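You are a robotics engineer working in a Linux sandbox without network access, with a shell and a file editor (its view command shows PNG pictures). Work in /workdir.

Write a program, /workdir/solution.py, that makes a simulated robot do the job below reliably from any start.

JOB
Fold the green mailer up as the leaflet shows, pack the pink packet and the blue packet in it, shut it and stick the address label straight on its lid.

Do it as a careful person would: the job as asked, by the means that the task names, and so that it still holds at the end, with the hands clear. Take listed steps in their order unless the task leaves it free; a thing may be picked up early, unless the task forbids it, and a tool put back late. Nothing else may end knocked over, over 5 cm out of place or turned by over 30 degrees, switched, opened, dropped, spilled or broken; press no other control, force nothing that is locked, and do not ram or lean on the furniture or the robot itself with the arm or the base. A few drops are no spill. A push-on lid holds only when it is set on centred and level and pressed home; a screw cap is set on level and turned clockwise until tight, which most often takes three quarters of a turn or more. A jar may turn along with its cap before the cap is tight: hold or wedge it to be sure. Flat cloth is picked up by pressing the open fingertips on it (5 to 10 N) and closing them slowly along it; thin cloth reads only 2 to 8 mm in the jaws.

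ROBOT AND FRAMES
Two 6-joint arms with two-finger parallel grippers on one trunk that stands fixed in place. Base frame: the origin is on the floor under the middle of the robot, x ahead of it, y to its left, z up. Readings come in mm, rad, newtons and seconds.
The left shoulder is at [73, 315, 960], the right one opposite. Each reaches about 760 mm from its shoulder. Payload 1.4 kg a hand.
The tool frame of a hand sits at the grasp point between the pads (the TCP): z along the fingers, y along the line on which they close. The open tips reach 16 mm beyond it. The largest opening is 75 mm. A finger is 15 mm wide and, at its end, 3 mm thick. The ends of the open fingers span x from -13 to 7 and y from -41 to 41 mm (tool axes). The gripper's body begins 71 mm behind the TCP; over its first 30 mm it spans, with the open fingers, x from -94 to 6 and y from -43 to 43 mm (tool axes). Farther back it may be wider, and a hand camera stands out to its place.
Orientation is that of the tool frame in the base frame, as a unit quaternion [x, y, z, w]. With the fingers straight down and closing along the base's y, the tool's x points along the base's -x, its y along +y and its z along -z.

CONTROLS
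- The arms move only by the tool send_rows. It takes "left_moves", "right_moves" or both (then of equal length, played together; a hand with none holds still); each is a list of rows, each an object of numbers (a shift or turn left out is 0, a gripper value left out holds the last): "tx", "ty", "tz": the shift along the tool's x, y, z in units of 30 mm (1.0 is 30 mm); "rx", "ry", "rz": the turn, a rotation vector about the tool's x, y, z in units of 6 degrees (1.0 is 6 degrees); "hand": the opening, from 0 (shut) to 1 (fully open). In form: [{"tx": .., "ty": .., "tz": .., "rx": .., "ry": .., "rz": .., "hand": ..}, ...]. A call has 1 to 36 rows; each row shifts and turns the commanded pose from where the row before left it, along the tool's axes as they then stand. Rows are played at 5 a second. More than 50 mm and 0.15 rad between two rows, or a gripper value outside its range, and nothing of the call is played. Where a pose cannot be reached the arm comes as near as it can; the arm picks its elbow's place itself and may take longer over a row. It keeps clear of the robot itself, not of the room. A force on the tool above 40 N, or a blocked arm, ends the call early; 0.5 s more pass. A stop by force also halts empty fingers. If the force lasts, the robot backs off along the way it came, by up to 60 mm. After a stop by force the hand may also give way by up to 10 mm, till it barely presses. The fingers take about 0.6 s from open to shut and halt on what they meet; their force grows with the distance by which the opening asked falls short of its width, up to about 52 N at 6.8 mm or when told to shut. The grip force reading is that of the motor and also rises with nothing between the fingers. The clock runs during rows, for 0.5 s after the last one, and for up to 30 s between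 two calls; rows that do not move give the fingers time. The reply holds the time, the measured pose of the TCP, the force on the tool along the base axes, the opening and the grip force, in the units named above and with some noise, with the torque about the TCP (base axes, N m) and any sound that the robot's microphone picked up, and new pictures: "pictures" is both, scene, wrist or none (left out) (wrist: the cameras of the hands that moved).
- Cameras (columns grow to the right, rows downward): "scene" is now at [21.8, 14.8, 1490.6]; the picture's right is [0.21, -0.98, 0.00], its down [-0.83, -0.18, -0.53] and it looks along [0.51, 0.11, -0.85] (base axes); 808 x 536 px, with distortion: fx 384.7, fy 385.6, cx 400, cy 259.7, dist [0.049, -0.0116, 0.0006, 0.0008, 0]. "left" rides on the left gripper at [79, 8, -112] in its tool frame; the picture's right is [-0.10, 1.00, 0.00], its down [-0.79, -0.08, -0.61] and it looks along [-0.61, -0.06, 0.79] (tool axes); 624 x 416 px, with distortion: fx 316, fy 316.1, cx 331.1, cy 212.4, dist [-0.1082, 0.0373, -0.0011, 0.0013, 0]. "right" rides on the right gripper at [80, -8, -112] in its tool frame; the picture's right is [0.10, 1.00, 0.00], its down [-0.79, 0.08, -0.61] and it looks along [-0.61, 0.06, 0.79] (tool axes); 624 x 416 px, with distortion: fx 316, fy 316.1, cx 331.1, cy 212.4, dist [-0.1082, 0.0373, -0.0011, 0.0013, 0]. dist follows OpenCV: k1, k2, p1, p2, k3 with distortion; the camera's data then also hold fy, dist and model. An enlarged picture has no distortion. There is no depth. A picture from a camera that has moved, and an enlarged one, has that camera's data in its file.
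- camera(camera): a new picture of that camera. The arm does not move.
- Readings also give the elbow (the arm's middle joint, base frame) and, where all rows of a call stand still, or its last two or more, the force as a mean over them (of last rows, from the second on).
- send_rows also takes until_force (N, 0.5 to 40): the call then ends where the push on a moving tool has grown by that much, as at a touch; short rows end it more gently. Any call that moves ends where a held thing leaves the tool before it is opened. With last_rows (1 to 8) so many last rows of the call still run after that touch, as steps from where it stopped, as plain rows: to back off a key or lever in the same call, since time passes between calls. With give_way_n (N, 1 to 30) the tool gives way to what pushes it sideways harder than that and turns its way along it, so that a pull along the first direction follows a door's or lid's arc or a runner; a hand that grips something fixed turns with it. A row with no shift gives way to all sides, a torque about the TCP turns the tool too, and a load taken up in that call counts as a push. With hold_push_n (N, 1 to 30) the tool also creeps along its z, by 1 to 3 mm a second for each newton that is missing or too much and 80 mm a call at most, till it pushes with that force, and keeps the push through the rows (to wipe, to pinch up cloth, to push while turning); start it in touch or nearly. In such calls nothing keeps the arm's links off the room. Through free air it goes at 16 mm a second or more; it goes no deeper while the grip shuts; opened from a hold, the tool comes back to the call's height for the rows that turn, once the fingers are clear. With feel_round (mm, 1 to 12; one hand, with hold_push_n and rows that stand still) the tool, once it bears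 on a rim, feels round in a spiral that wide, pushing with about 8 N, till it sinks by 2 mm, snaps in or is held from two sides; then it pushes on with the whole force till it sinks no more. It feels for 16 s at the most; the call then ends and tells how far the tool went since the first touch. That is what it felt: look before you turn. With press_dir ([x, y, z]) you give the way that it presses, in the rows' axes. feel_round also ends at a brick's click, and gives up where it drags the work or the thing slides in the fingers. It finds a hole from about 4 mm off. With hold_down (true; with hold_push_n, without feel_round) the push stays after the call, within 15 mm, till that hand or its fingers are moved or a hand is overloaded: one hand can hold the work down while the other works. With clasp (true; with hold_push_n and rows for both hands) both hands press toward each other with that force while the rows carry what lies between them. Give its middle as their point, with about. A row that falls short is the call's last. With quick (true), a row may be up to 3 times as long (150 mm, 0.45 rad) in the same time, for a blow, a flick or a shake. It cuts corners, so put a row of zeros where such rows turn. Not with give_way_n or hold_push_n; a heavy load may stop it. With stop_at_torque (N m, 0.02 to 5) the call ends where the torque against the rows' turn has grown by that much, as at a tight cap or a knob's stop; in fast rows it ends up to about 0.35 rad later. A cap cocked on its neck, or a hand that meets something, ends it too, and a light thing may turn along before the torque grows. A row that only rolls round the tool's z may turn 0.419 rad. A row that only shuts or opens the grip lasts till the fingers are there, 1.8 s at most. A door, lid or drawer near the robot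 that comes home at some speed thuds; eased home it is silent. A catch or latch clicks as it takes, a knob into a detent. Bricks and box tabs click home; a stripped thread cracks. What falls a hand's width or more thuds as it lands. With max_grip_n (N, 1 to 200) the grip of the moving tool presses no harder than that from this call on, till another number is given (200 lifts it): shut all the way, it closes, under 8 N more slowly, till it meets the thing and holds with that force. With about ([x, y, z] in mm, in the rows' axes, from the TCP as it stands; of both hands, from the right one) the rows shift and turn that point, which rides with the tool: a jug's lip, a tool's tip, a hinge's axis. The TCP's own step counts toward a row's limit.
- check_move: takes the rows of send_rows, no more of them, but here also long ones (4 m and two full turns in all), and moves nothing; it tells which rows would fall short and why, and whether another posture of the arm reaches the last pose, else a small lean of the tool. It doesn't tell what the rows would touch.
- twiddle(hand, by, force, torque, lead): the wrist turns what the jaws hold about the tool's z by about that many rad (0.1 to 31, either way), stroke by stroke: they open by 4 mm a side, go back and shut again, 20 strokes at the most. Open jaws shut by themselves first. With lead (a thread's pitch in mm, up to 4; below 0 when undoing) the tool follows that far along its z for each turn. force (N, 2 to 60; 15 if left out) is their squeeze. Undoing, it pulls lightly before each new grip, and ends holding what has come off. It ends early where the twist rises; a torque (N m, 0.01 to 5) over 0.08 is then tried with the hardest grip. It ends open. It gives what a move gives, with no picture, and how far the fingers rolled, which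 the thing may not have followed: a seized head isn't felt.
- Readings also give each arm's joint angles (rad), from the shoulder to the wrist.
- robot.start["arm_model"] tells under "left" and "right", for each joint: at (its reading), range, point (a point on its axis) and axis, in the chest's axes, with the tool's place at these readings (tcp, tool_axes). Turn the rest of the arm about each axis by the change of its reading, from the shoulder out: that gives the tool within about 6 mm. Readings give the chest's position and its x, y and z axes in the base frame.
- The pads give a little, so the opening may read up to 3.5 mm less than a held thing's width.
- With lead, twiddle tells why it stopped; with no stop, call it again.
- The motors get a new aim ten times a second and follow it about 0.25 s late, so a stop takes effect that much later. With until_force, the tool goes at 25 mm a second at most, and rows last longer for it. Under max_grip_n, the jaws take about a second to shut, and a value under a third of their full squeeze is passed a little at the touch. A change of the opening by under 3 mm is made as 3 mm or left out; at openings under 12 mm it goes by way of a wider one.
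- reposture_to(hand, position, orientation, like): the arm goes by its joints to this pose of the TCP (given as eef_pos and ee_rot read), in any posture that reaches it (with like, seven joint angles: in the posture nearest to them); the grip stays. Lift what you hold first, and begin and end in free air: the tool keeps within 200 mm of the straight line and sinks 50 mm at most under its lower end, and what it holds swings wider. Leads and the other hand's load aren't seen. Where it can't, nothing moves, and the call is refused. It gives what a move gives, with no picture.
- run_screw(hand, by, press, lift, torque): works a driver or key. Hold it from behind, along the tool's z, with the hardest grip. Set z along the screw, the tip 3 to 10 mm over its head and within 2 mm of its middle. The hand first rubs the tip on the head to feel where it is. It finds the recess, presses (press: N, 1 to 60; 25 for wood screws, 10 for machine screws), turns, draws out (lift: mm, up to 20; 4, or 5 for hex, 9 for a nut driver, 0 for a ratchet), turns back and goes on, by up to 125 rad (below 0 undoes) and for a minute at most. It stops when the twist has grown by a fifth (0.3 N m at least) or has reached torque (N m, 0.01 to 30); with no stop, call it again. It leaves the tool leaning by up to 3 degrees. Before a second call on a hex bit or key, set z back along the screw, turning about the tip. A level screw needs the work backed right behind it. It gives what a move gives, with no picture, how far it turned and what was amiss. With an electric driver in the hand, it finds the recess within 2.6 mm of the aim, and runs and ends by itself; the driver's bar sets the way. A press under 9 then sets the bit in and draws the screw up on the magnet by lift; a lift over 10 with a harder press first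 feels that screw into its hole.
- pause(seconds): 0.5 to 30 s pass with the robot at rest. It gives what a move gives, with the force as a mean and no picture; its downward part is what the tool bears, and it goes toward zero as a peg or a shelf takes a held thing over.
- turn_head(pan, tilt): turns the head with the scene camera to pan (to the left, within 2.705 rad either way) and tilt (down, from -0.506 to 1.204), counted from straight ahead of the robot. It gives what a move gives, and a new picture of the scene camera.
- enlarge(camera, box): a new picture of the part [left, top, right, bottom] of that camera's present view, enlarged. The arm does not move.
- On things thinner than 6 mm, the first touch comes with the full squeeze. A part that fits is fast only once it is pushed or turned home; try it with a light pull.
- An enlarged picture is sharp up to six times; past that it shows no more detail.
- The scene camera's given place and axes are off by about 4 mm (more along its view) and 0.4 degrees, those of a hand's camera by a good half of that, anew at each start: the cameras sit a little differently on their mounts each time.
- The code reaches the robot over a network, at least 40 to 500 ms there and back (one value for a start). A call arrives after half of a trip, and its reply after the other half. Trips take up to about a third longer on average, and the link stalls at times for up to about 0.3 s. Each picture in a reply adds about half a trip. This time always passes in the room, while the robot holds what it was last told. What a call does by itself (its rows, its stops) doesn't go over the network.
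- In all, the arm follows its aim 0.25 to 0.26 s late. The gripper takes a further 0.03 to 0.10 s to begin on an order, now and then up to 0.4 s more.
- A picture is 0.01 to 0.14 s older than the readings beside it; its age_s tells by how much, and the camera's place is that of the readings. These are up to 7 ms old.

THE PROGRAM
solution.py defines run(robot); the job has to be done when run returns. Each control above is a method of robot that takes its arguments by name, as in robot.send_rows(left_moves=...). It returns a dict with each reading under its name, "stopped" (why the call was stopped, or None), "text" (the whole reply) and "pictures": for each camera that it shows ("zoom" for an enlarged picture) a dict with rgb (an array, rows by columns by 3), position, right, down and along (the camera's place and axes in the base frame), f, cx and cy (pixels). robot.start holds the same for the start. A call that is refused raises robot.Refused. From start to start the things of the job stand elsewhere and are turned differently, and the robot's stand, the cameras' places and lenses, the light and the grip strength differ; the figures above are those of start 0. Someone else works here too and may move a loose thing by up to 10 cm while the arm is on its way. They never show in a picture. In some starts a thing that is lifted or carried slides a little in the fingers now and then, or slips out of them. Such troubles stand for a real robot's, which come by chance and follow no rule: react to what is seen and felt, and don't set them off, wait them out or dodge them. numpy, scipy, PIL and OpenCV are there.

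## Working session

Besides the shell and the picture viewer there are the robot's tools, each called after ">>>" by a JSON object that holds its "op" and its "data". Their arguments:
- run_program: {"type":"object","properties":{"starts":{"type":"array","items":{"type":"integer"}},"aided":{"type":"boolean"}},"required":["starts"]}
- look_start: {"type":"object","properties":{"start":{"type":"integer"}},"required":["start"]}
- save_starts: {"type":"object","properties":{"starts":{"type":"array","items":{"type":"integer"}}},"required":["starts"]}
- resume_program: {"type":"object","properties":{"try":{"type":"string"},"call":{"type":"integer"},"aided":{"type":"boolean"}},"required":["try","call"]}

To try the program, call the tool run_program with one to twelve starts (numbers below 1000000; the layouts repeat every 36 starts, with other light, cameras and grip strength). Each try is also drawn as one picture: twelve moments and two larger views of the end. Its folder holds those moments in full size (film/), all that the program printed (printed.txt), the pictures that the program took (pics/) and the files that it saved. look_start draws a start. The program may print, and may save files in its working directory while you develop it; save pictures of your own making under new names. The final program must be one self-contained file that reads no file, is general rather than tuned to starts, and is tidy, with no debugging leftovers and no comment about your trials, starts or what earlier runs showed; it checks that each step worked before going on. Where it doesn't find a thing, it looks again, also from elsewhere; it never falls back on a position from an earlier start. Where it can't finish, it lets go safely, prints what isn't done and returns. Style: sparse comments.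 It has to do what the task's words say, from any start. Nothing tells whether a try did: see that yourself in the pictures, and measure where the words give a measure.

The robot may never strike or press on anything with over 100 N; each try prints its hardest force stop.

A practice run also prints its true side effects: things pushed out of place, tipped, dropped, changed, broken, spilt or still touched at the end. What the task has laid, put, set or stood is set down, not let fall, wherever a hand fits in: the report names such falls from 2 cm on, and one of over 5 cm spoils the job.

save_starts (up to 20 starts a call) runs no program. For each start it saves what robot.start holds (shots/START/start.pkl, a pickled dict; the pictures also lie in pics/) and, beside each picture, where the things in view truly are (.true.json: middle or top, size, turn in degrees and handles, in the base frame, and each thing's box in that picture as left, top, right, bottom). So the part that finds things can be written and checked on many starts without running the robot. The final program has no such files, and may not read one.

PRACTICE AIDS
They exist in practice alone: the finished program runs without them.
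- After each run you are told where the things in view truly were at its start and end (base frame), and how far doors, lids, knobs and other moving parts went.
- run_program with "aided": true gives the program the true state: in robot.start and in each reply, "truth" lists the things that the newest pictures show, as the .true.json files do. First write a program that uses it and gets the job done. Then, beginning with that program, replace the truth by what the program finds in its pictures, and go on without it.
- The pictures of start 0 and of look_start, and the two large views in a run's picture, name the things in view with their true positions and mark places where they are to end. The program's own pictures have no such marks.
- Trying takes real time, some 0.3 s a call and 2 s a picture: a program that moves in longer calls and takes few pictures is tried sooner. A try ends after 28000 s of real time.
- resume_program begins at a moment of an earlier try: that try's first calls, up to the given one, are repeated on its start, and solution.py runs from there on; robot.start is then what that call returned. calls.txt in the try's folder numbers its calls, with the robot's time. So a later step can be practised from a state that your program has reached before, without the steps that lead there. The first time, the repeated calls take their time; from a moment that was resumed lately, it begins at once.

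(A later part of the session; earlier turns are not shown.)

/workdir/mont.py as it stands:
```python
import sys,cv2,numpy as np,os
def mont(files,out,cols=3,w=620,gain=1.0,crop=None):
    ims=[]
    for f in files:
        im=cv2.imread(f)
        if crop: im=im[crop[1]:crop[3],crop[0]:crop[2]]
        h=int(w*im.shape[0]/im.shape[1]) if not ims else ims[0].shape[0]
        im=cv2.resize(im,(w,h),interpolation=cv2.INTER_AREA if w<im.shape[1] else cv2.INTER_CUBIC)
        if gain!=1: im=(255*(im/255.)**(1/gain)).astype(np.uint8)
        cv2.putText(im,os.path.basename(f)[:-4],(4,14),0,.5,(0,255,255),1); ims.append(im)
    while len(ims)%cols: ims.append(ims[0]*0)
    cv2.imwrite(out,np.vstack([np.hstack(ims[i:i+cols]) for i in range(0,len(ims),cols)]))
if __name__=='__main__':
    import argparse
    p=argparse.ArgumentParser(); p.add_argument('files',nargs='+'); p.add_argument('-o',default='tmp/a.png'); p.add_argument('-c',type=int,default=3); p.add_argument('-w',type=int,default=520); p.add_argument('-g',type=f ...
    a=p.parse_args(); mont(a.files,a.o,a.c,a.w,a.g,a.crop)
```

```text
truly, parts that move: green mailer tuck flap turns from 90 (shut) to 0 (open) degrees: 0 at the start, 0 to 115.6 on the way, 88.4 at the end; green mailer left lid wing turns from 90 (shut) to 0 (open) degrees: -0 at the start, -1 to 138.4 on the way, 98 at the end; green mailer left back ear turns from 90 (shut) to 0 (open) degrees: -0 at the start, -76.5 to 138.4 on the way, 89.5 at the end; green mailer lid turns from 90 (shut) to 0 (open) degrees: -0 at the start, -51.5 to 91.2 on the way, 91.2 at the end; green mailer left inner wall turns from 90 (shut) to 0 (open) degrees: -0 at the start, -0 to 101.9 on the way, 89 at the end; green mailer left wall top turns from 90 (shut) to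 0 (open) degrees: -0 at the start, -0.1 to 96.3 on the way, 90.3 at the end; green mailer left outer wall turns from 90 (shut) to 0 (open) degrees: -0 at the start, -0 to 90.4 on the way, 89.6 at the end; green mailer back wall turns from 90 (shut) to 0 (open) degrees: -0 at the start, -0 to 161.8 on the way, 91.1 at the end

start 138: the program ran to its end; ended at 1862 s after 808 calls; force stops 0; side effects: none; picture: runs/100_start138/film.png
truly, at the start (base frame, mm): green mailer middle [384.0, -34.0, 742.0], turned 133.0 degrees; pink packet middle [333.0, 243.0, 749.0], turned 161.0 degrees; green mailer inside top [381.0, -36.0, 743.0], turned 133.0 degrees; blue packet middle [494.0, 350.0, 749.0], turned -51.0 degrees; address label middle [523.0, -282.0, 815.0], turned -130.0 degrees; green mailer back wall middle [317.0, -95.0, 742.0], turned to -0.0 degrees (shut 90.0, open 0.0); green mailer lid middle [252.0, -156.0, 742.0], turned to -0.0 degrees (shut 90.0, open 0.0); green mailer left back ear middle [394.0, -176.0, 742.0], turned to -0.0 degrees (shut 90.0, open 0.0); green mailer left lid wing middle [320.0, -230.0, 742.0], turned to -0.0 degrees (shut 90.0, open 0.0); green mailer right back ear middle [243.0, -13.0, 742.0], turned to -0.0 degrees (shut 90.0, open 0.0); green mailer right inner wall middle [255.0, 105.0, 742.0], turned to -0.0 degrees (shut 90.0, open 0.0); green mailer right lid wing middle [184.0, -83.0, 742.0], turned to -0.0 degrees (shut 90.0, open 0.0); green mailer right wall top middle [278.0, 80.0, 742.0], turned to -0.0 degrees (shut 90.0, open 0.0); green mailer right front ear middle [373.0, 109.0, 742.0], turned to -0.0 degrees (shut 90.0, open 0.0); green mailer right outer wall middle [302.0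, 54.0, 742.0], turned to -0.0 degrees (shut 90.0, open 0.0); green mailer left outer wall middle [466.0, -121.0, 742.0], turned to -0.0 degrees (shut 90.0, open 0.0)
truly, at the end (base frame, mm): green mailer middle [369.0, -151.0, 741.0], turned -85.0 degrees; blue packet middle [374.0, -122.0, 752.0], turned 4.0 degrees; address label middle [371.0, -169.0, 804.0], turned -85.0 degrees; green mailer right wall top middle [377.0, -236.0, 805.0], turned to 85.2 degrees (shut 90.0, open 0.0); green mailer right front ear middle [344.0, -239.0, 772.0], turned to 89.5 degrees (shut 90.0, open 0.0); green mailer right outer wall middle [378.0, -239.0, 773.0], turned to 89.6 degrees (shut 90.0, open 0.0); teal swab middle [421.0, -549.0, 755.0], turned -4.0 degrees; green mailer right lid wing middle [377.0, -226.0, 779.0], turned to 93.8 degrees (shut 90.0, open 0.0); green mailer right inner wall middle [377.0, -232.0, 774.0], turned to 94.1 degrees (shut 90.0, open 0.0); teal swab middle [419.0, -574.0, 755.0], turned -4.0 degrees; oil stained swab middle [418.0, -599.0, 755.0], turned -4.0 degrees; green mailer lid middle [370.0, -151.0, 802.0], turned to 91.2 degrees (shut 90.0, open 0.0); teal swab middle [416.0, -624.0, 755.0], turned -4.0 degrees; green mailer front wall middle [310.0, -157.0, 773.0], turned to 89.3 degrees (shut 90.0, open 0.0); green mailer tuck flap middle [313.0, -156.0, 772.0], turned to 88.3 degrees (shut 90.0, open 0.0); swab rest middle [416.0, -624.0, 747.0], turned -94.0 degrees
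truly, parts that move: green mailer back wall turns from 90 (shut) to 0 (open) degrees: -0 at the start, -0 to 161.8 on the way, 91.1 at the end; green mailer lid turns from 90 (shut) to 0 (open) degrees: -0 at the start, -55.9 to 91.3 on the way, 91.2 at the end; green mailer left back ear turns from 90 (shut) to 0 (open) degrees: -0 at the start, -76.4 to 140.9 on the way, 89.5 at the end; green mailer left lid wing turns from 90 (shut) to 0 (open) degrees: -0 at the start, -1.2 to 137.1 on the way, 97.9 at the end; green mailer right back ear turns from 90 (shut) to 0 (open) degrees: -0 at the start, -54.5 to 142.8 on the way, 89.5 at the end; green mailer right inner wall turns from 90 (shut) to 0 (open) degrees: -0 at the start, -0 to 111.1 on the way, 94.1 at the end; green mailer right lid wing turns from 90 (shut) to 0 (open) degrees: -0 at the start, -0 to 172 on the way, 93.8 at the end; green mailer right wall top turns from 90 (shut) to 0 (open) degrees: -0 at the start, -0.1 to 98.7 on the way, 85.2 at the end

start 111: the program ran to its end; ended at 1463 s after 744 calls; force stops 0; side effects: none; picture: runs/100_start111/film.png
truly, at the start (base frame, mm): green mailer middle [419.0, -120.0, 742.0], turned -89.0 degrees; pink packet middle [240.0, 92.0, 749.0], turned 17.0 degrees; green mailer inside top [423.0, -120.0, 743.0], turned -89.0 degrees; blue packet middle [358.0, 181.0, 749.0], turned -41.0 degrees; address label middle [419.0, -448.0, 815.0], turned -70.0 degrees; green mailer left front ear middle [328.0, -10.0, 742.0], turned to -0.0 degrees (shut 90.0, open 0.0); green mailer left wall top middle [417.0, 35.0, 742.0], turned to -0.0 degrees (shut 90.0, open 0.0); green mailer left outer wall middle [417.0,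 0.0, 742.0], turned to -0.0 degrees (shut 90.0, open 0.0); green mailer left inner wall middle [416.0, 69.0, 742.0], turned to -0.0 degrees (shut 90.0, open 0.0); green mailer front wall middle [328.0, -121.0, 742.0], turned to -0.0 degrees (shut 90.0, open 0.0); green mailer right front ear middle [331.0, -232.0, 742.0], turned to -0.0 degrees (shut 90.0, open 0.0); green mailer right outer wall middle [420.0, -240.0, 742.0], turned to -0.0 degrees (shut 90.0, open 0.0); green mailer right wall top middle [420.0, -275.0, 742.0], turned to -0.0 degrees (shut 90.0, open 0.0); green mailer right inner wall middle [421.0, -309.0, 742.0], turned to -0.0 degrees (shut 90.0, open 0.0); green mailer left back ear middle [507.0, -8.0, 742.0], turned to -0.0 degrees (shut 90.0, open 0.0); green mailer right back ear middle [509.0, -230.0, 742.0], turned to -0.0 degrees (shut 90.0, open 0.0)
truly, at the end (base frame, mm): green mailer middle [383.0, -83.0, 741.0], turned -84.0 degrees; pink packet middle [387.0, -119.0, 752.0], turned 6.0 degrees; blue packet middle [380.0, -55.0, 752.0], turned 6.0 degrees; address label middle [385.0, -99.0, 804.0], turned -84.0 degrees; label feeder middle [454.0, -435.0, 777.0], turned -70.0 degrees; green mailer right wall top middle [393.0, -168.0, 805.0], turned to 89.1 degrees (shut 90.0, open 0.0); teal swab middle [448.0, -577.0, 755.0], turned 3.0 degrees; teal swab middle [449.0, -602.0, 755.0], turned 3.0 degrees; green mailer right outer wall middle [393.0, -171.0, 773.0], turned to 89.6 degrees (shut 90.0, open 0.0); green mailer right inner wall middle [392.0, -164.0, 774.0], turned to 90.3 degrees (shut 90.0, open 0.0); green mailer right lid wing middle [392.0, -158.0, 779.0], turned to 93.9 degrees (shut 90.0, open 0.0); oil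 stained swab middle [450.0, -627.0, 755.0], turned 3.0 degrees; mailer leaflet middle [621.0, 285.0, 873.0], turned -92.0 degrees; teal swab middle [452.0, -652.0, 755.0], turned 3.0 degrees; swab rest middle [452.0, -652.0, 747.0], turned -87.0 degrees; green mailer lid middle [384.0, -83.0, 802.0], turned to 91.2 degrees (shut 90.0, open 0.0)
truly, parts that move: green mailer left front ear turns from 90 (shut) to 0 (open) degrees: -0 at the start, -72.9 to 142.8 on the way, 89.5 at the end; green mailer left wall top turns from 90 (shut) to 0 (open) degrees: -0 at the start, -0 to 98.1 on the way, 88.9 at the end; green mailer left outer wall turns from 90 (shut) to 0 (open) degrees: -0 at the start, -0 to 90.4 on the way, 89.6 at the end; green mailer left inner wall turns from 90 (shut) to 0 (open) degrees: -0 at the start, -0 to 106.9 on the way, 90.5 at the end; green mailer front wall turns from 90 (shut) to 0 (open) degrees: -0 at the start, -0 to 159.4 on the way, 89.3 at the end; green mailer right front ear turns from 90 (shut) to 0 (open) degrees: -0 at the start, -72.9 to 143.7 on the way, 89.5 at the end; green mailer right outer wall turns from 90 (shut) to 0 (open) degrees: -0 at the start, -0 to 90.4 on the way, 89.6 at the end; green mailer right wall top turns from 90 (shut) to 0 (open) degrees: -0 at the start, -0.1 to 99 on the way, 89.1 at the end

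start 155: the program ran to its end; ended at 1529 s after 761 calls; force stops 0; side effects: none; picture: runs/100_start155/film.png
truly, at the start (base frame, mm): green mailer middle [291.0, -127.0, 741.0], turned -124.0 degrees; pink packet middle [425.0, 162.0, 749.0], turned -113.0 degrees; green mailer inside top [294.0, -129.0, 743.0], turned -124.0 degrees; blue packet middle [298.0, 149.0, 749.0], turned 90.0 degrees; address label middle [215.0, -498.0, 815.0], turned -83.0 degrees; green mailer left front ear middle [279.0, 15.0, 741.0], turned to -0.0 degrees (shut 90.0, open 0.0); green mailer right back ear middle [302.0, -269.0, 741.0], turned to 0.0 degrees (shut 90.0, open 0.0); green mailer right outer wall middle [223.0, -226.0, 741.0], turned to -0.0 degrees (shut 90.0, open 0.0); green mailer left outer wall middle [358.0, -28.0, 741.0], turned to -0.0 degrees (shut 90.0, open 0.0); green mailer back wall middle [366.0, -178.0, 741.0], turned to -0.0 degrees (shut 90.0, open 0.0); green mailer right lid wing middle [383.0, -311.0, 741.0], turned to 0.0 degrees (shut 90.0, open 0.0); green mailer left wall top middle [378.0, 1.0, 741.0], turned to 0.0 degrees (shut 90.0, open 0.0); green mailer right wall top middle [203.0, -255.0, 741.0], turned to 0.0 degrees (shut 90.0, open 0.0); green mailer front wall middle [216.0, -76.0, 741.0], turned to 0.0 degrees (shut 90.0, open 0.0); green mailer left inner wall middle [397.0, 29.0, 741.0], turned to 0.0 degrees (shut 90.0, open 0.0); green mailer right inner wall middle [184.0, -284.0, 741.0], turned to 0.0 degrees (shut 90.0, open 0.0)
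truly, at the end (base frame, mm): green mailer middle [377.0, -100.0, 741.0], turned -79.0 degrees; blue packet middle [381.0, -70.0, 752.0], turned -169.0 degrees; address label middle [378.0, -116.0, 804.0], turned -79.0 degrees; label feeder middle [252.0, -493.0, 777.0], turned -83.0 degrees; green mailer right wall top middle [394.0, -183.0, 805.0], turned to 89.7 degrees (shut 90.0, open 0.0); green mailer right outer wall middle [395.0, -187.0, 773.0], turned to 89.6 degrees (shut 90.0, open 0.0); green mailer right lid wing middle [393.0, -174.0, 779.0], turned to 93.8 degrees (shut 90.0, open 0.0); green mailer right inner wall middle [393.0, -180.0, 774.0], turned to 89.7 degrees (shut 90.0, open 0.0); mailer leaflet middle [611.0, 203.0, 873.0], turned -95.0 degrees; green mailer lid middle [378.0, -100.0, 802.0], turned to 91.3 degrees (shut 90.0, open 0.0); swab rest middle [342.0, -703.0, 747.0], turned -94.0 degrees; green mailer front wall middle [319.0, -112.0, 773.0], turned to 89.4 degrees (shut 90.0, open 0.0); green mailer tuck flap middle [322.0, -111.0, 772.0], turned to 88.3 degrees (shut 90.0, open 0.0); green mailer left wall top middle [360.0, -16.0, 804.0], turned to 90.4 degrees (shut 90.0, open 0.0)
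truly, parts that move: green mailer left front ear turns from 90 (shut) to 0 (open) degrees: -0 at the start, -65.5 to 145.9 on the way, 89.5 at the end; green mailer right back ear turns from 90 (shut) to 0 (open) degrees: 0 at the start, -43.6 to 140.1 on the way, 89.5 at the end; green mailer right outer wall turns from 90 (shut) to 0 (open) degrees: -0 at the start, -0 to 90.4 on the way, 89.6 at the end; green mailer left outer wall turns from 90 (shut) to 0 (open) degrees: -0 at the start, -0.1 to 90.4 on the way, 89.6 at the end; green mailer back wall turns from 90 (shut) to 0 (open) degrees: -0 at the start, -0 to 149.5 on the way, 91 at the end; green mailer right lid wing turns from 90 (shut) to 0 (open) degrees: 0 at the start, 0 to 172 on the way, 93.8 at the end; green mailer left wall top turns from 90 (shut) to 0 (open) degrees: 0 at the start, -0.1 to 98.7 on the way, 90.4 at the end; green mailer right wall top turns from 90 (shut) to 0 (open) degrees: 0 at the start, 0 to 99.1 on the way, 89.7 at the end

start 121: the program ran to its end; ended at 1827 s after 779 calls; force stops 0; side effects: none; picture: runs/100_start121/film.png
truly, at the start (base frame, mm): green mailer middle [262.0, 51.0, 741.0], turned -90.0 degrees; pink packet middle [260.0, 275.0, 752.0], turned 151.0 degrees; green mailer inside top [266.0, 51.0, 743.0], turned -90.0 degrees; blue packet middle [401.0, 276.0, 749.0], turned -61.0 degrees; address label middle [490.0, -376.0, 815.0], turned -70.0 degrees; green mailer right back ear middle [352.0, -60.0, 741.0], turned to 0.0 degrees (shut 90.0, open 0.0); green mailer left back ear middle [350.0, 162.0, 741.0], turned to 0.0 degrees (shut 90.0, open 0.0); green mailer right outer wall middle [263.0, -69.0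, 741.0], turned to 0.0 degrees (shut 90.0, open 0.0); green mailer right wall top middle [263.0, -104.0, 741.0], turned to 0.0 degrees (shut 90.0, open 0.0); green mailer left wall top middle [261.0, 205.0, 742.0], turned to -0.0 degrees (shut 90.0, open 0.0); green mailer left inner wall middle [261.0, 240.0, 741.0], turned to -0.0 degrees (shut 90.0, open 0.0); green mailer right inner wall middle [264.0, -139.0, 741.0], turned to 0.0 degrees (shut 90.0, open 0.0); green mailer left outer wall middle [261.0, 171.0, 742.0], turned to 0.0 degrees (shut 90.0, open 0.0); green mailer right lid wing middle [443.0, -48.0, 741.0], turned to 0.0 degrees (shut 90.0, open 0.0); green mailer left lid wing middle [441.0, 152.0, 741.0], turned to 0.0 degrees (shut 90.0, open 0.0); green mailer back wall middle [353.0, 51.0, 741.0], turned to -0.0 degrees (shut 90.0, open 0.0)
truly, at the end (base frame, mm): green mailer middle [373.0, -171.0, 741.0], turned -82.0 degrees; blue packet middle [373.0, -146.0, 752.0], turned 6.0 degrees; address label middle [377.0, -186.0, 804.0], turned -81.0 degrees; green mailer right wall top middle [385.0, -255.0, 805.0], turned to 89.1 degrees (shut 90.0, open 0.0); green mailer right outer wall middle [386.0, -258.0, 773.0], turned to 89.6 degrees (shut 90.0, open 0.0); green mailer right lid wing middle [385.0, -245.0, 779.0], turned to 95.8 degrees (shut 90.0, open 0.0); green mailer right inner wall middle [385.0, -251.0, 774.0], turned to 90.3 degrees (shut 90.0, open 0.0); teal swab middle [455.0, -546.0, 755.0], turned 3.0 degrees; green mailer lid middle [374.0, -171.0, 802.0], turned to 91.3 degrees (shut 90.0, open 0.0); label feeder middle [525.0, -363.0, 777.0], turned -70.0 degrees; green mailer front wall middle [315.0, -179.0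, 773.0], turned to 89.3 degrees (shut 90.0, open 0.0); green mailer tuck flap middle [318.0, -179.0, 772.0], turned to 88.3 degrees (shut 90.0, open 0.0); teal swab middle [457.0, -571.0, 755.0], turned 3.0 degrees; oil stained swab middle [458.0, -596.0, 755.0], turned 3.0 degrees; teal swab middle [460.0, -621.0, 755.0], turned 3.0 degrees; green mailer back wall middle [431.0, -163.0, 773.0], turned to 91.0 degrees (shut 90.0, open 0.0)
truly, parts that move: green mailer right back ear turns from 90 (shut) to 0 (open) degrees: 0 at the start, -47.4 to 138.6 on the way, 89.5 at the end; green mailer left back ear turns from 90 (shut) to 0 (open) degrees: 0 at the start, -77.2 to 145.3 on the way, 89.5 at the end; green mailer right outer wall turns from 90 (shut) to 0 (open) degrees: 0 at the start, 0 to 90.4 on the way, 89.6 at the end; green mailer right wall top turns from 90 (shut) to 0 (open) degrees: 0 at the start, -0.1 to 97.9 on the way, 89.1 at the end; green mailer left wall top turns from 90 (shut) to 0 (open) degrees: -0 at the start, -0.2 to 98.5 on the way, 90.4 at the end; green mailer left inner wall turns from 90 (shut) to 0 (open) degrees: -0 at the start, -0 to 102.2 on the way, 89 at the end; green mailer right inner wall turns from 90 (shut) to 0 (open) degrees: 0 at the start, 0 to 110 on the way, 90.3 at the end; green mailer left outer wall turns from 90 (shut) to 0 (open) degrees: 0 at the start, 0 to 90.4 on the way, 89.6 at the end

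start 126: the program ran to its end; ended at 2101 s after 946 calls; force stops 0; side effects: none; picture: runs/100_start126/film.png
truly, at the start (base frame, mm): green mailer middle [437.0, 10.0, 742.0], turned 1.0 degrees; pink packet middle [276.0, 454.0, 749.0], turned 28.0 degrees; green mailer inside top [437.0, 14.0, 743.0], turned 1.0 degrees; blue packet middle [403.0, 393.0, 749.0], turned 63.0 degrees; address label middle [455.0, -195.0, 815.0], turned -95.0 degrees; green mailer left lid wing middle [334.0, 189.0, 742.0], turned to -0.0 degrees (shut 90.0, open 0.0); teal swab middle [481.0, -401.0, 755.0], turned 6.0 degrees; teal swab middle [483.0, -426.0, 755.0], turned 6.0 degrees; oil stained swab middle [486.0, -450.0, 755.0], turned 6.0 degrees; green mailer tuck flap middle [433.0, 275.0, 741.0], turned to 0.0 degrees (shut 90.0, open 0.0); green mailer lid middle [434.0, 190.0, 742.0], turned to -0.0 degrees (shut 90.0, open 0.0); green mailer left back ear middle [324.0, 98.0, 742.0], turned to -0.0 degrees (shut 90.0, open 0.0); teal swab middle [488.0, -475.0, 755.0], turned 6.0 degrees; swab rest middle [488.0, -475.0, 747.0], turned -84.0 degrees; teal swab middle [491.0, -500.0, 755.0], turned 6.0 degrees; green mailer back wall middle [435.0, 101.0, 742.0], turned to -0.0 degrees (shut 90.0, open 0.0)
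truly, at the end (base frame, mm): green mailer middle [388.0, -3.0, 741.0], turned -75.0 degrees; blue packet middle [382.0, 30.0, 752.0], turned 12.0 degrees; address label middle [391.0, -20.0, 804.0], turned -76.0 degrees; teal swab middle [481.0, -401.0, 755.0], turned 6.0 degrees; teal swab middle [483.0, -426.0, 755.0], turned 6.0 degrees; oil stained swab middle [486.0, -450.0, 755.0], turned 6.0 degrees; teal swab middle [488.0, -475.0, 755.0], turned 6.0 degrees; teal swab middle [491.0, -500.0, 755.0], turned 6.0 degrees; swab rest middle [488.0, -475.0, 747.0], turned -84.0 degrees; teal swab middle [493.0, -525.0, 755.0], turned 6.0 degrees; teal swab middle [495.0, -550.0, 755.0], turned 6.0 degrees; label feeder middle [492.0, -199.0, 777.0], turned -95.0 degrees; mailer leaflet middle [640.0, 457.0, 873.0], turned -85.0 degrees; green mailer left wall top middle [365.0, 79.0, 805.0], turned to 90.4 degrees (shut 90.0, open 0.0); green mailer right wall top middle [411.0, -85.0, 805.0], turned to 90.0 degrees (shut 90.0, open 0.0); travel case clasp middle [467.0, -693.0, 755.0], turned to 70.0 degrees (shut 0.0, open 80.0)
truly, parts that move: green mailer left lid wing turns from 90 (shut) to 0 (open) degrees: -0 at the start, -1.5 to 140 on the way, 98.2 at the end; green mailer tuck flap turns from 90 (shut) to 0 (open) degrees: 0 at the start, 0 to 115.6 on the way, 88.3 at the end; green mailer lid turns from 90 (shut) to 0 (open) degrees: -0 at the start, -49.8 to 91.3 on the way, 91.3 at the end; green mailer left back ear turns from 90 (shut) to 0 (open) degrees: -0 at the start, -72.1 to 141.7 on the way, 89.5 at the end; green mailer back wall turns from 90 (shut) to 0 (open) degrees: -0 at the start, -0 to 160.4 on the way, 91 at the end; green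 mailer left front ear turns from 90 (shut) to 0 (open) degrees: -0 at the start, -68.8 to 142.8 on the way, 89.5 at the end; travel case clasp turns from 0 (shut) to 80 (open) degrees: 70 at the start, 70 to 70 on the way, 70 at the end; green mailer right lid wing turns from 90 (shut) to 0 (open) degrees: -0 at the start, -0 to 172 on the way, 94.6 at the end

start 141: the program ran to its end; ended at 1617 s after 814 calls; force stops 0; side effects: none; picture: runs/100_start141/film.png
truly, at the start (base frame, mm): green mailer middle [397.0, 99.0, 742.0], turned -124.0 degrees; pink packet middle [346.0, 318.0, 749.0], turned 11.0 degrees; green mailer inside top [400.0, 96.0, 743.0], turned -124.0 degrees; blue packet middle [521.0, 385.0, 749.0], turned -151.0 degrees; address label middle [403.0, -238.0, 815.0], turned -99.0 degrees; green mailer right wall top middle [310.0, -30.0, 742.0], turned to -0.0 degrees (shut 90.0, open 0.0); green mailer right inner wall middle [291.0, -58.0, 742.0], turned to -0.0 degrees (shut 90.0, open 0.0); green mailer right outer wall middle [330.0, -1.0, 742.0], turned to 0.0 degrees (shut 90.0, open 0.0); green mailer right front ear middle [261.0, 56.0, 742.0], turned to -0.0 degrees (shut 90.0, open 0.0); green mailer right back ear middle [409.0, -44.0, 742.0], turned to -0.0 degrees (shut 90.0, open 0.0); green mailer front wall middle [322.0, 149.0, 742.0], turned to -0.0 degrees (shut 90.0, open 0.0); green mailer back wall middle [472.0, 48.0, 742.0], turned to -0.0 degrees (shut 90.0, open 0.0); green mailer right lid wing middle [490.0, -86.0, 742.0], turned to -0.0 degrees (shut 90.0, open 0.0); label feeder middle [440.0, -244.0, 777.0], turned -99.0 degrees; green mailer lid middle [546.0, -2.0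, 742.0], turned to -0.0 degrees (shut 90.0, open 0.0); green mailer left front ear middle [386.0, 241.0, 742.0], turned to -0.0 degrees (shut 90.0, open 0.0)
truly, at the end (base frame, mm): green mailer middle [389.0, 13.0, 741.0], turned -72.0 degrees; blue packet middle [379.0, 40.0, 752.0], turned -163.0 degrees; address label middle [398.0, -2.0, 804.0], turned -73.0 degrees; teal swab middle [469.0, -462.0, 755.0], turned -2.0 degrees; teal swab middle [468.0, -487.0, 755.0], turned -2.0 degrees; label feeder middle [440.0, -244.0, 777.0], turned -99.0 degrees; oil stained swab middle [467.0, -512.0, 755.0], turned -2.0 degrees; teal swab middle [466.0, -537.0, 755.0], turned -2.0 degrees; teal swab middle [465.0, -562.0, 755.0], turned -2.0 degrees; swab rest middle [466.0, -537.0, 747.0], turned -92.0 degrees; teal swab middle [464.0, -587.0, 755.0], turned -2.0 degrees; teal swab middle [463.0, -612.0, 755.0], turned -2.0 degrees; green mailer left wall top middle [362.0, 94.0, 805.0], turned to 86.3 degrees (shut 90.0, open 0.0); green mailer left outer wall middle [361.0, 97.0, 773.0], turned to 89.6 degrees (shut 90.0, open 0.0); green mailer left inner wall middle [363.0, 90.0, 774.0], turned to 93.0 degrees (shut 90.0, open 0.0); green mailer left front ear middle [331.0, 84.0, 772.0], turned to 89.5 degrees (shut 90.0, open 0.0)
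truly, parts that move: green mailer right wall top turns from 90 (shut) to 0 (open) degrees: -0 at the start, -0.1 to 98.2 on the way, 90.6 at the end; green mailer right inner wall turns from 90 (shut) to 0 (open) degrees: -0 at the start, -0 to 108.9 on the way, 88.8 at the end; green mailer right outer wall turns from 90 (shut) to 0 (open) degrees: 0 at the start, -0.1 to 90.4 on the way, 89.6 at the end; green mailer right front ear turns from 90 (shut) to 0 (open) degrees: -0 at the start, -70.4 to 144.7 on the way, 89.5 at the end; green mailer right back ear turns from 90 (shut) to 0 (open) degrees: -0 at the start, -44.7 to 140 on the way, 89.5 at the end; green mailer front wall turns from 90 (shut) to 0 (open) degrees: -0 at the start, -0 to 158.6 on the way, 89.4 at the end; green mailer back wall turns from 90 (shut) to 0 (open) degrees: -0 at the start, -0 to 162.3 on the way, 91 at the end; green mailer right lid wing turns from 90 (shut) to 0 (open) degrees: -0 at the start, -0 to 172 on the way, 93.8 at the end

start 112: the program ran to its end; ended at 1914 s after 855 calls; force stops 0; side effects: none; picture: runs/100_start112/film.png
truly, at the start (base frame, mm): green mailer middle [508.0, -123.0, 742.0], turned 8.0 degrees; pink packet middle [577.0, 227.0, 749.0], turned -63.0 degrees; green mailer inside top [507.0, -119.0, 743.0], turned 8.0 degrees; blue packet middle [428.0, 245.0, 749.0], turned -33.0 degrees; address label middle [441.0, -462.0, 815.0], turned -72.0 degrees; green mailer left inner wall middle [320.0, -149.0, 742.0], turned to -0.0 degrees (shut 90.0, open 0.0); green mailer left wall top middle [354.0, -145.0, 742.0], turned to -0.0 degrees (shut 90.0, open 0.0); green mailer left front ear middle [410.0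, -227.0, 742.0], turned to -0.0 degrees (shut 90.0, open 0.0); green mailer left outer wall middle [389.0, -140.0, 742.0], turned to -0.0 degrees (shut 90.0, open 0.0); green mailer left lid wing middle [383.0, 41.0, 742.0], turned to -0.0 degrees (shut 90.0, open 0.0); green mailer tuck flap middle [471.0, 139.0, 741.0], turned to 0.0 degrees (shut 90.0, open 0.0); green mailer left back ear middle [385.0, -50.0, 742.0], turned to -0.0 degrees (shut 90.0, open 0.0); green mailer lid middle [483.0, 55.0, 742.0], turned to -0.0 degrees (shut 90.0, open 0.0); green mailer front wall middle [520.0, -213.0, 742.0], turned to -0.0 degrees (shut 90.0, open 0.0); green mailer back wall middle [495.0, -33.0, 742.0], turned to -0.0 degrees (shut 90.0, open 0.0); label feeder middle [476.0, -450.0, 777.0], turned -72.0 degrees
truly, at the end (base frame, mm): green mailer middle [384.0, -192.0, 741.0], turned -80.0 degrees; blue packet middle [388.0, -161.0, 752.0], turned 6.0 degrees; address label middle [387.0, -206.0, 804.0], turned -81.0 degrees; green mailer right wall top middle [398.0, -276.0, 805.0], turned to 89.4 degrees (shut 90.0, open 0.0); green mailer right outer wall middle [399.0, -279.0, 773.0], turned to 89.6 degrees (shut 90.0, open 0.0); green mailer right lid wing middle [397.0, -265.0, 779.0], turned to 95.8 degrees (shut 90.0, open 0.0); green mailer right inner wall middle [398.0, -272.0, 774.0], turned to 89.9 degrees (shut 90.0, open 0.0); label feeder middle [476.0, -450.0, 777.0], turned -72.0 degrees; green mailer lid middle [385.0, -192.0, 802.0], turned to 91.2 degrees (shut 90.0, open 0.0); green mailer front wall middle [326.0, -202.0, 773.0], turned to 89.3 degrees (shut 90.0, open 0.0); green mailer tuck flap middle [329.0, -201.0, 772.0],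 turned to 88.3 degrees (shut 90.0, open 0.0); green mailer back wall middle [442.0, -182.0, 773.0], turned to 91.1 degrees (shut 90.0, open 0.0); teal swab middle [442.0, -638.0, 755.0], turned -6.0 degrees; green mailer left wall top middle [370.0, -108.0, 805.0], turned to 89.9 degrees (shut 90.0, open 0.0); teal swab middle [439.0, -662.0, 755.0], turned -6.0 degrees; green mailer left lid wing middle [373.0, -119.0, 779.0], turned to 98.1 degrees (shut 90.0, open 0.0)
truly, parts that move: green mailer left inner wall turns from 90 (shut) to 0 (open) degrees: -0 at the start, -0 to 103.7 on the way, 89.4 at the end; green mailer left wall top turns from 90 (shut) to 0 (open) degrees: -0 at the start, -0 to 98.2 on the way, 89.9 at the end; green mailer left front ear turns from 90 (shut) to 0 (open) degrees: -0 at the start, -69.1 to 140.8 on the way, 89.5 at the end; green mailer left outer wall turns from 90 (shut) to 0 (open) degrees: -0 at the start, -0 to 90.4 on the way, 89.6 at the end; green mailer left lid wing turns from 90 (shut) to 0 (open) degrees: -0 at the start, -2.9 to 138 on the way, 98.1 at the end; green mailer tuck flap turns from 90 (shut) to 0 (open) degrees: 0 at the start, 0 to 115.6 on the way, 88.3 at the end; green mailer left back ear turns from 90 (shut) to 0 (open) degrees: -0 at the start, -48.6 to 134.3 on the way, 89.5 at the end; green mailer lid turns from 90 (shut) to 0 (open) degrees: -0 at the start, -52.5 to 91.3 on the way, 91.2 at the end

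start 115: the program ran to its end; ended at 1690 s after 824 calls; force stops 1, the hardest at 40 N; side effects: none; picture: runs/100_start115/film.png
truly, at the start (base frame, mm): green mailer middle [484.0, -113.0, 742.0], turned -120.0 degrees; pink packet middle [351.0, 186.0, 749.0], turned 98.0 degrees; green mailer inside top [488.0, -115.0, 743.0], turned -120.0 degrees; blue packet middle [498.0, 286.0, 749.0], turned -90.0 degrees; address label middle [427.0, -411.0, 815.0], turned -98.0 degrees; green mailer right front ear middle [351.0, -164.0, 742.0], turned to -0.0 degrees (shut 90.0, open 0.0); green mailer right inner wall middle [389.0, -276.0, 742.0], turned to -0.0 degrees (shut 90.0, open 0.0); green mailer right wall top middle [406.0, -247.0, 742.0], turned to -0.0 degrees (shut 90.0, open 0.0); green mailer right outer wall middle [424.0, -217.0, 742.0], turned to -0.0 degrees (shut 90.0, open 0.0); green mailer front wall middle [406.0, -68.0, 742.0], turned to -0.0 degrees (shut 90.0, open 0.0); green mailer right back ear middle [506.0, -254.0, 742.0], turned to -0.0 degrees (shut 90.0, open 0.0); label feeder middle [464.0, -416.0, 777.0], turned -98.0 degrees; green mailer back wall middle [563.0, -159.0, 742.0], turned to -0.0 degrees (shut 90.0, open 0.0); green mailer right lid wing middle [590.0, -290.0, 742.0], turned to -0.0 degrees (shut 90.0, open 0.0); green mailer left front ear middle [463.0, 28.0, 742.0], turned to -0.0 degrees (shut 90.0, open 0.0); green mailer left outer wall middle [545.0, -9.0, 742.0], turned to -0.0 degrees (shut 90.0, open 0.0)
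truly, at the end (base frame, mm): green mailer middle [379.0, -196.0, 741.0], turned -79.0 degrees; blue packet middle [373.0, -171.0, 752.0], turned -170.0 degrees; address label middle [382.0, -213.0, 804.0], turned -79.0 degrees; green mailer right wall top middle [395.0, -279.0, 805.0], turned to 90.4 degrees (shut 90.0, open 0.0); green mailer right outer wall middle [396.0, -283.0, 773.0], turned to 89.6 degrees (shut 90.0, open 0.0); green mailer right lid wing middle [394.0, -269.0, 779.0], turned to 94.4 degrees (shut 90.0, open 0.0); label feeder middle [464.0, -416.0, 777.0], turned -98.0 degrees; green mailer right inner wall middle [395.0, -276.0, 773.0], turned to 88.9 degrees (shut 90.0, open 0.0); green mailer lid middle [379.0, -196.0, 802.0], turned to 91.2 degrees (shut 90.0, open 0.0); green mailer front wall middle [320.0, -207.0, 773.0], turned to 89.3 degrees (shut 90.0, open 0.0); green mailer tuck flap middle [323.0, -207.0, 772.0], turned to 88.4 degrees (shut 90.0, open 0.0); green mailer back wall middle [436.0, -184.0, 773.0], turned to 91.1 degrees (shut 90.0, open 0.0); green mailer left wall top middle [362.0, -112.0, 805.0], turned to 89.8 degrees (shut 90.0, open 0.0); green mailer left lid wing middle [365.0, -123.0, 779.0], turned to 98.1 degrees (shut 90.0, open 0.0); green mailer left front ear middle [329.0, -119.0, 772.0], turned to 89.5 degrees (shut 90.0, open 0.0); green mailer left inner wall middle [363.0, -116.0, 774.0], turned to 89.5 degrees (shut 90.0, open 0.0)
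truly, parts that move: green mailer right front ear turns from 90 (shut) to 0 (open) degrees: -0 at the start, -68.1 to 141.7 on the way, 89.5 at the end; green mailer right inner wall turns from 90 (shut) to 0 (open) degrees: -0 at the start, -0 to 107.5 on the way, 88.9 at the end; green mailer right wall top turns from 90 (shut) to 0 (open) degrees: -0 at the start, -0 to 97.9 on the way, 90.4 at the end; green mailer right outer wall turns from 90 (shut) to 0 (open) degrees: -0 at the start, -0 to 90.4 on the way, 89.6 at the end; green mailer front wall turns from 90 (shut) to 0 (open) degrees: -0 at the start, -0 to 157.9 on the way, 89.3 at the end; green mailer right back ear turns from 90 (shut) to 0 (open) degrees: -0 at the start, -45.6 to 139.2 on the way, 89.5 at the end; green mailer back wall turns from 90 (shut) to 0 (open) degrees: -0 at the start, -0 to 161.6 on the way, 91.1 at the end; green mailer right lid wing turns from 90 (shut) to 0 (open) degrees: -0 at the start, -0 to 172 on the way, 94.4 at the end

start 116: the program ran to its end; ended at 1732 s after 790 calls; force stops 0; side effects: none; picture: runs/100_start116/film.png
truly, at the start (base frame, mm): green mailer middle [350.0, -8.0, 741.0], turned -91.0 degrees; pink packet middle [356.0, 340.0, 749.0], turned 138.0 degrees; green mailer inside top [354.0, -8.0, 743.0], turned -91.0 degrees; blue packet middle [517.0, 209.0, 749.0], turned -39.0 degrees; address label middle [591.0, -330.0, 815.0], turned -93.0 degrees; green mailer left wall top middle [351.0, 147.0, 741.0], turned to 0.0 degrees (shut 90.0, open 0.0); green mailer left outer wall middle [351.0, 112.0, 741.0], turned to -0.0 degrees (shut 90.0, open 0.0); green mailer left front ear middle [262.0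, 104.0, 741.0], turned to -0.0 degrees (shut 90.0, open 0.0); green mailer left inner wall middle [352.0, 181.0, 741.0], turned to 0.0 degrees (shut 90.0, open 0.0); green mailer right front ear middle [260.0, -118.0, 741.0], turned to -0.0 degrees (shut 90.0, open 0.0); green mailer front wall middle [260.0, -7.0, 741.0], turned to 0.0 degrees (shut 90.0, open 0.0); green mailer right outer wall middle [349.0, -128.0, 741.0], turned to -0.0 degrees (shut 90.0, open 0.0); green mailer left back ear middle [440.0, 102.0, 741.0], turned to 0.0 degrees (shut 90.0, open 0.0); green mailer right wall top middle [348.0, -163.0, 741.0], turned to 0.0 degrees (shut 90.0, open 0.0); green mailer right inner wall middle [348.0, -197.0, 741.0], turned to 0.0 degrees (shut 90.0, open 0.0); green mailer back wall middle [441.0, -9.0, 741.0], turned to -0.0 degrees (shut 90.0, open 0.0)
truly, at the end (base frame, mm): green mailer middle [381.0, -113.0, 741.0], turned -87.0 degrees; blue packet middle [378.0, -86.0, 752.0], turned 0.0 degrees; address label middle [381.0, -127.0, 804.0], turned -87.0 degrees; green mailer right wall top middle [385.0, -198.0, 804.0], turned to 90.9 degrees (shut 90.0, open 0.0); green mailer right outer wall middle [386.0, -201.0, 773.0], turned to 89.6 degrees (shut 90.0, open 0.0); green mailer right lid wing middle [386.0, -187.0, 779.0], turned to 95.0 degrees (shut 90.0, open 0.0); green mailer right inner wall middle [385.0, -194.0, 773.0], turned to 88.4 degrees (shut 90.0, open 0.0); teal swab middle [513.0, -537.0, 755.0], turned 5.0 degrees; teal swab middle [515.0, -562.0, 755.0], turned 5.0 degrees; green mailer lid middle [382.0, -113.0, 802.0], turned to 91.3 degrees (shut 90.0, open 0.0); oil stained swab middle [517.0, -587.0, 755.0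], turned 5.0 degrees; green mailer front wall middle [322.0, -116.0, 773.0], turned to 89.4 degrees (shut 90.0, open 0.0); green mailer tuck flap middle [325.0, -115.0, 772.0], turned to 88.3 degrees (shut 90.0, open 0.0); teal swab middle [519.0, -612.0, 755.0], turned 5.0 degrees; swab rest middle [519.0, -612.0, 747.0], turned -85.0 degrees; teal swab middle [521.0, -637.0, 755.0], turned 5.0 degrees
truly, parts that move: green mailer left wall top turns from 90 (shut) to 0 (open) degrees: 0 at the start, -0.1 to 98.5 on the way, 91.3 at the end; green mailer left outer wall turns from 90 (shut) to 0 (open) degrees: -0 at the start, -0 to 90.4 on the way, 89.6 at the end; green mailer left front ear turns from 90 (shut) to 0 (open) degrees: -0 at the start, -70.2 to 141.8 on the way, 89.5 at the end; green mailer left inner wall turns from 90 (shut) to 0 (open) degrees: 0 at the start, 0 to 101.2 on the way, 88 at the end; green mailer right front ear turns from 90 (shut) to 0 (open) degrees: -0 at the start, -70.2 to 143.3 on the way, 89.5 at the end; green mailer front wall turns from 90 (shut) to 0 (open) degrees: 0 at the start, 0 to 158.5 on the way, 89.4 at the end; green mailer right outer wall turns from 90 (shut) to 0 (open) degrees: -0 at the start, -0.5 to 90.4 on the way, 89.6 at the end; green mailer left back ear turns from 90 (shut) to 0 (open) degrees: 0 at the start, -33.4 to 139.1 on the way, 89.5 at the end
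```

```bash
cd /workdir; for f in runs/100_start*/log.txt; do echo "# $f"; grep -E "^(FAILED|GAVE|CRASH|UNTIL)|^  label|done|^!!" $f | cut -c1-170; tail -1 $f | cut -c1-150; done
```

```text
# runs/100_start111/log.txt
!! 838.3 heard: click, click
!! 935.7 heard: click, click
  label [-2. -1. -0.] -0.0
* s107 done [383, -83, 741] -84 Rw=93.9 open [0.0, 0.0]
address label [385, -99, 804] -84 tilt 2 pink packet [387, -119, 752] 6 blue packet [380, -55, 752] 6
# runs/100_start112/log.txt
!! 664.3 stopped in row 1 (left hand): the arm was blocked; the commanded pose is now the measured one
!! 1160.2 heard: click, click
!! 1304.8 heard: click, click
!! 1756.9 stopped in row 3 (right hand): the held thing left the tool; the commanded pose is now the measured one
  label [-3.  0.  0.] -1.0
* s123 done [384, -192, 741] -80 Rw=95.8 open [0.0, 0.0]
address label [387, -206, 804] -81 tilt 2 pink packet - blue packet [388, -161, 752] 6
# runs/100_start115/log.txt
FAILED the pink packet was moved
!! 942.4 heard: click, click
!! 1057.1 stopped in row 8 (right hand): the force on the tool passed its limit at 40 N (the readings are from after the stop); the commanded pose is now the measured one
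FAILED a hand was stopped
!! 1118.1 heard: click, click
  label [-2. -1.  0.] -0.0
* s118 done [379, -196, 741] -79 Rw=94.4 open [0.0, 0.0]
address label [382, -213, 804] -79 tilt 2 pink packet [386, -231, 752] -168 blue packet [373, -171, 752] -170
# runs/100_start116/log.txt
!! 546.1 left hand out of reach, approached as far as the arm can: row 1 (row 1: the arm would meet the robot's body; short by 5.0 mm and 0.017 rad)
!! 1039.3 heard: click, click
!! 1170.0 heard: click, click
  label [-5. -1. -0.] -0.0
* s116 done [381, -113, 741] -87 Rw=95.0 open [0.0, 0.0]
address label [381, -127, 804] -87 tilt 2 pink packet [385, -148, 752] -178 blue packet [378, -86, 752] 0
# runs/100_start121/log.txt
!! 1043.9 heard: click, click
!! 1186.7 heard: click, click
!! 1660.2 stopped in row 1 (right hand): the held thing left the tool; the commanded pose is now the measured one
  label [-3.  0. -0.] 0.0
* s112 done [373, -171, 741] -82 Rw=95.8 open [0.0, 0.0]
address label [377, -186, 804] -81 tilt 2 pink packet [391, -208, 752] -173 blue packet [373, -146, 752] 6
# runs/100_start123/log.txt
!! 459.7 stopped in row 10 (right hand): the force on the tool passed its limit at 40 N (the readings are from after the stop); the commanded pose is now the measured one
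!! 1177.2 heard: click, click
!! 1316.1 heard: click, click
  label [-5. -0.  0.] -1.0
* s121 done [367, -197, 741] -78 Rw=95.5 open [0.0, 0.0]
address label [370, -211, 804] -78 tilt 2 pink packet [376, -231, 752] -166 blue packet [363, -169, 752] -168
# runs/100_start126/log.txt
!! 1274.2 heard: click, click
!! 1445.0 heard: click, click
FAILED there is no room to carry the pink packet
FAILED there is no room to flatten a wing
FAILED there is no room to let the lid go
  label [-2. -2. -0.] -2.0
* s146 done [388, -3, 741] -75  open [0.0, 0.0]
address label [391, -20, 804] -76 tilt 2 pink packet [401, -29, 752] 10 blue packet [382, 30, 752] 12
# runs/100_start128/log.txt
FAILED there is no room to fold an ear
!! 1073.4 heard: click, click
!! 1212.5 heard: click, click
  label [-0.  0.  0.] -0.0
* s119 done [387, -57, 741] -78 Rw=95.1 open [0.0, 0.0]
address label [391, -75, 804] -78 tilt 2 pink packet [394, -89, 752] 8 blue packet [381, -27, 752] 7
# runs/100_start129/log.txt
FAILED the pink packet was moved
!! 1112.0 heard: click, click
!! 1231.7 heard: click, click
  label [-0. -1. -0.] 0.0
* s129 done [369, -158, 741] -85 Rw=93.9 open [0.0, 0.0]
address label [370, -177, 804] -86 tilt 2 pink packet [378, -195, 752] -175 blue packet [373, -131, 752] -179
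# runs/100_start138/log.txt
!! 1166.1 heard: click, click
!! 1286.0 heard: click, click
  label [0. 0. 0.] -0.0
* s122 done [369, -151, 741] -85 Ri=94 Rt=85 Rw=93.8 open [0.0, 0.0]
address label [371, -169, 804] -85 tilt 2 pink packet [373, -185, 752] -176 blue packet [374, -122, 752] 4
# runs/100_start141/log.txt
!! 311.0 right hand out of reach, approached as far as the arm can: row 1 (row 1: the arm can't take that pose from this posture; short by 0.0 mm and 0.105 rad)
!! 975.5 heard: click, click
!! 1105.6 heard: click, click
  label [-2.  4. -0.] -0.0
* s118 done [389, 13, 741] -72 Lt=86 Lw=98.3 open [0.0, 0.0]
address label [398, -2, 804] -73 tilt 2 pink packet [399, -22, 752] 15 blue packet [379, 40, 752] -163
# runs/100_start155/log.txt
!! 885.4 heard: click, click
!! 992.2 heard: click, click
FAILED the blue packet was moved
  label [-2. -3. -0.] -0.0
* s116 done [377, -100, 741] -79 Rw=93.8 open [0.0, 0.0]
address label [378, -116, 804] -79 tilt 2 pink packet [384, -134, 752] -169 blue packet [381, -70, 752] -169
```

```bash
cd /workdir && python3 mont.py runs/100_start*/s*_done.jpg -c 4 -w 450
```

```text
(no output)
```

View /workdir/tmp/a.png

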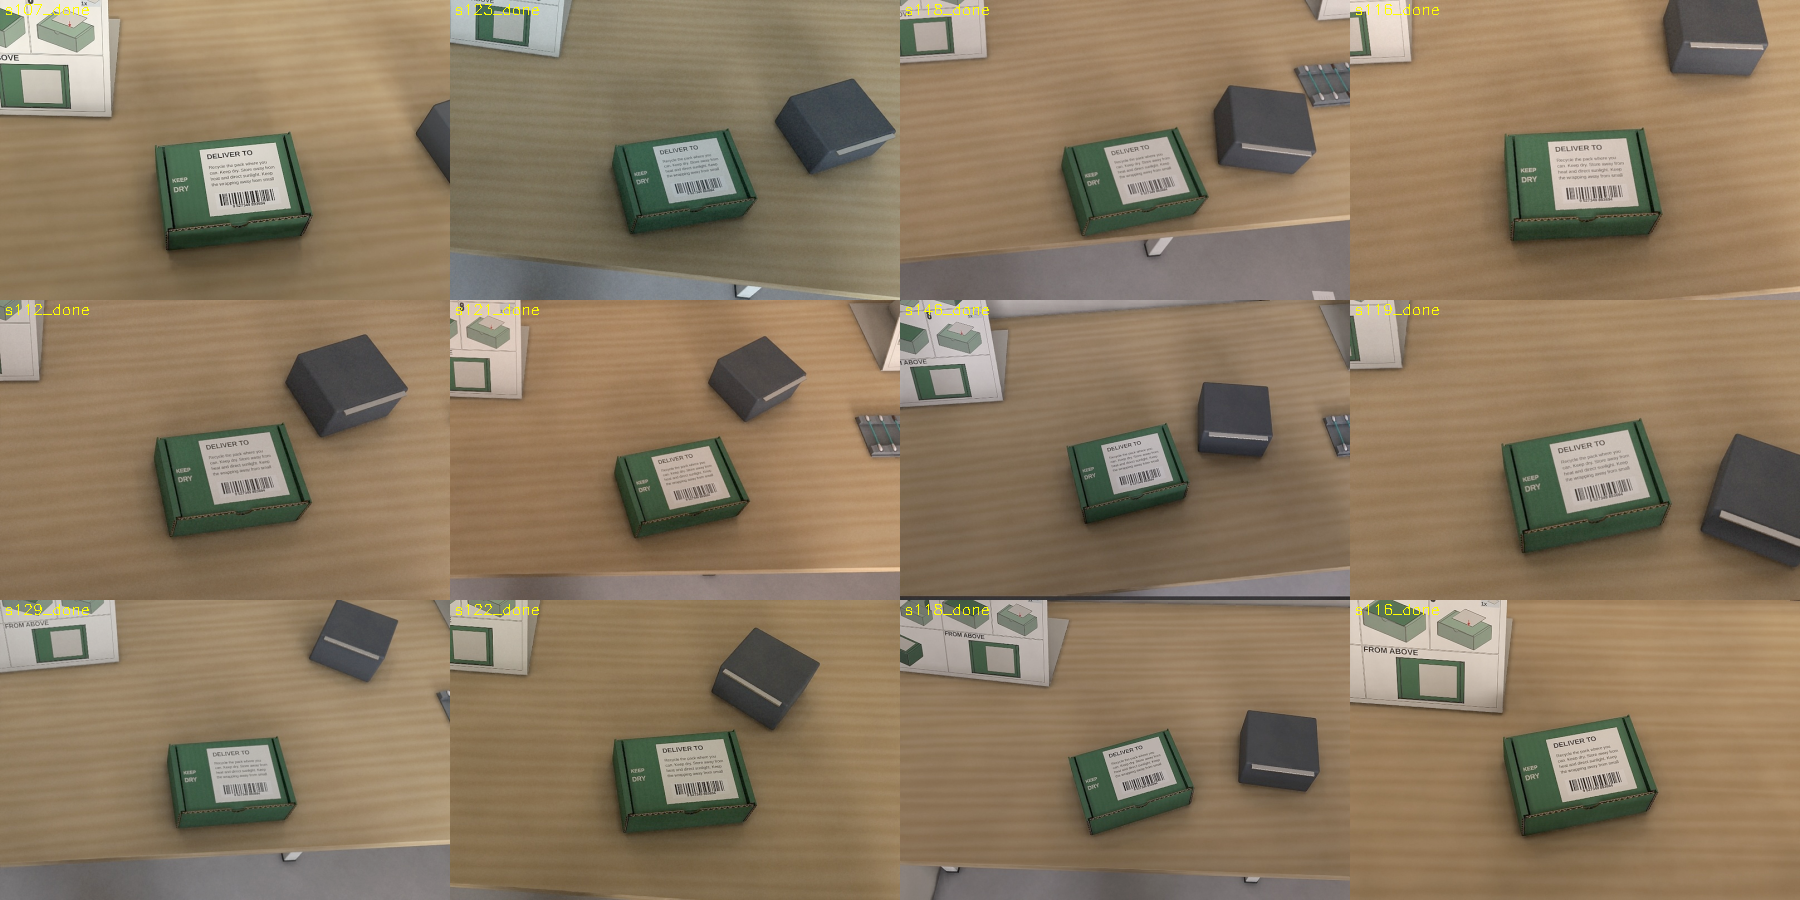

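```bash
cd /workdir && python3 final.py && grep -nE "noted|snap\(|trace\(|planned|truth|open\(|pickle|self\.seen|print\(|^\s*#|  # " solution.py | cut -c1-190; python3 -c "import solution"; cp solution.py tmp/final_v1.py
```

```text
unused ['_', 'run']
idle slack 207 ['self']
idle resync 261 ['self']
idle rows 271 ['self']
idle parted 287 ['self']
idle sweep 327 ['self']
2313 lines 119196 chars; over 120: 120 over 140: 0 max 140
5:Each step is planned on a model of the card, and after it the model is fitted to a new picture.
113:    c = (np.trace(A[:3, :3].T @ B[:3, :3]) - 1) / 2
315:                # Card that eases between open jaws ends a call like a lost load; the rest is played on.
507:# A hand's part in a step: it exerts force at its point `at` and may touch the panels `on` or the card within `near` of it.
508:# It is kept on course along the first `free` of its axes and follows the card along the others.
767:# `agreed` and `missed` count the visible points of the contour that do and do not lie on an edge in the picture;
768:# `stray` is the green area (cm2) that the fit leaves unexplained.
1044:# How far off an arm's joints, its base and its camera may be, then the head camera (mm and rad).
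1156:                # From above, a lid that has sprung up differs from a shut one only by the green outside the box.
1598:# The three crease angles of a side wall; the hand's lean and opening; its push on the card and toward the box.
2233:            print(f"The label is {abs(heading(off)):.0f} degrees askew.")
2301:                print(f"Could not {name}: {failure}.")
2312:        print(f"Stopped, as {failure}. Not done: {', '.join(name for name, _, _ in worker.remaining())}.")
```

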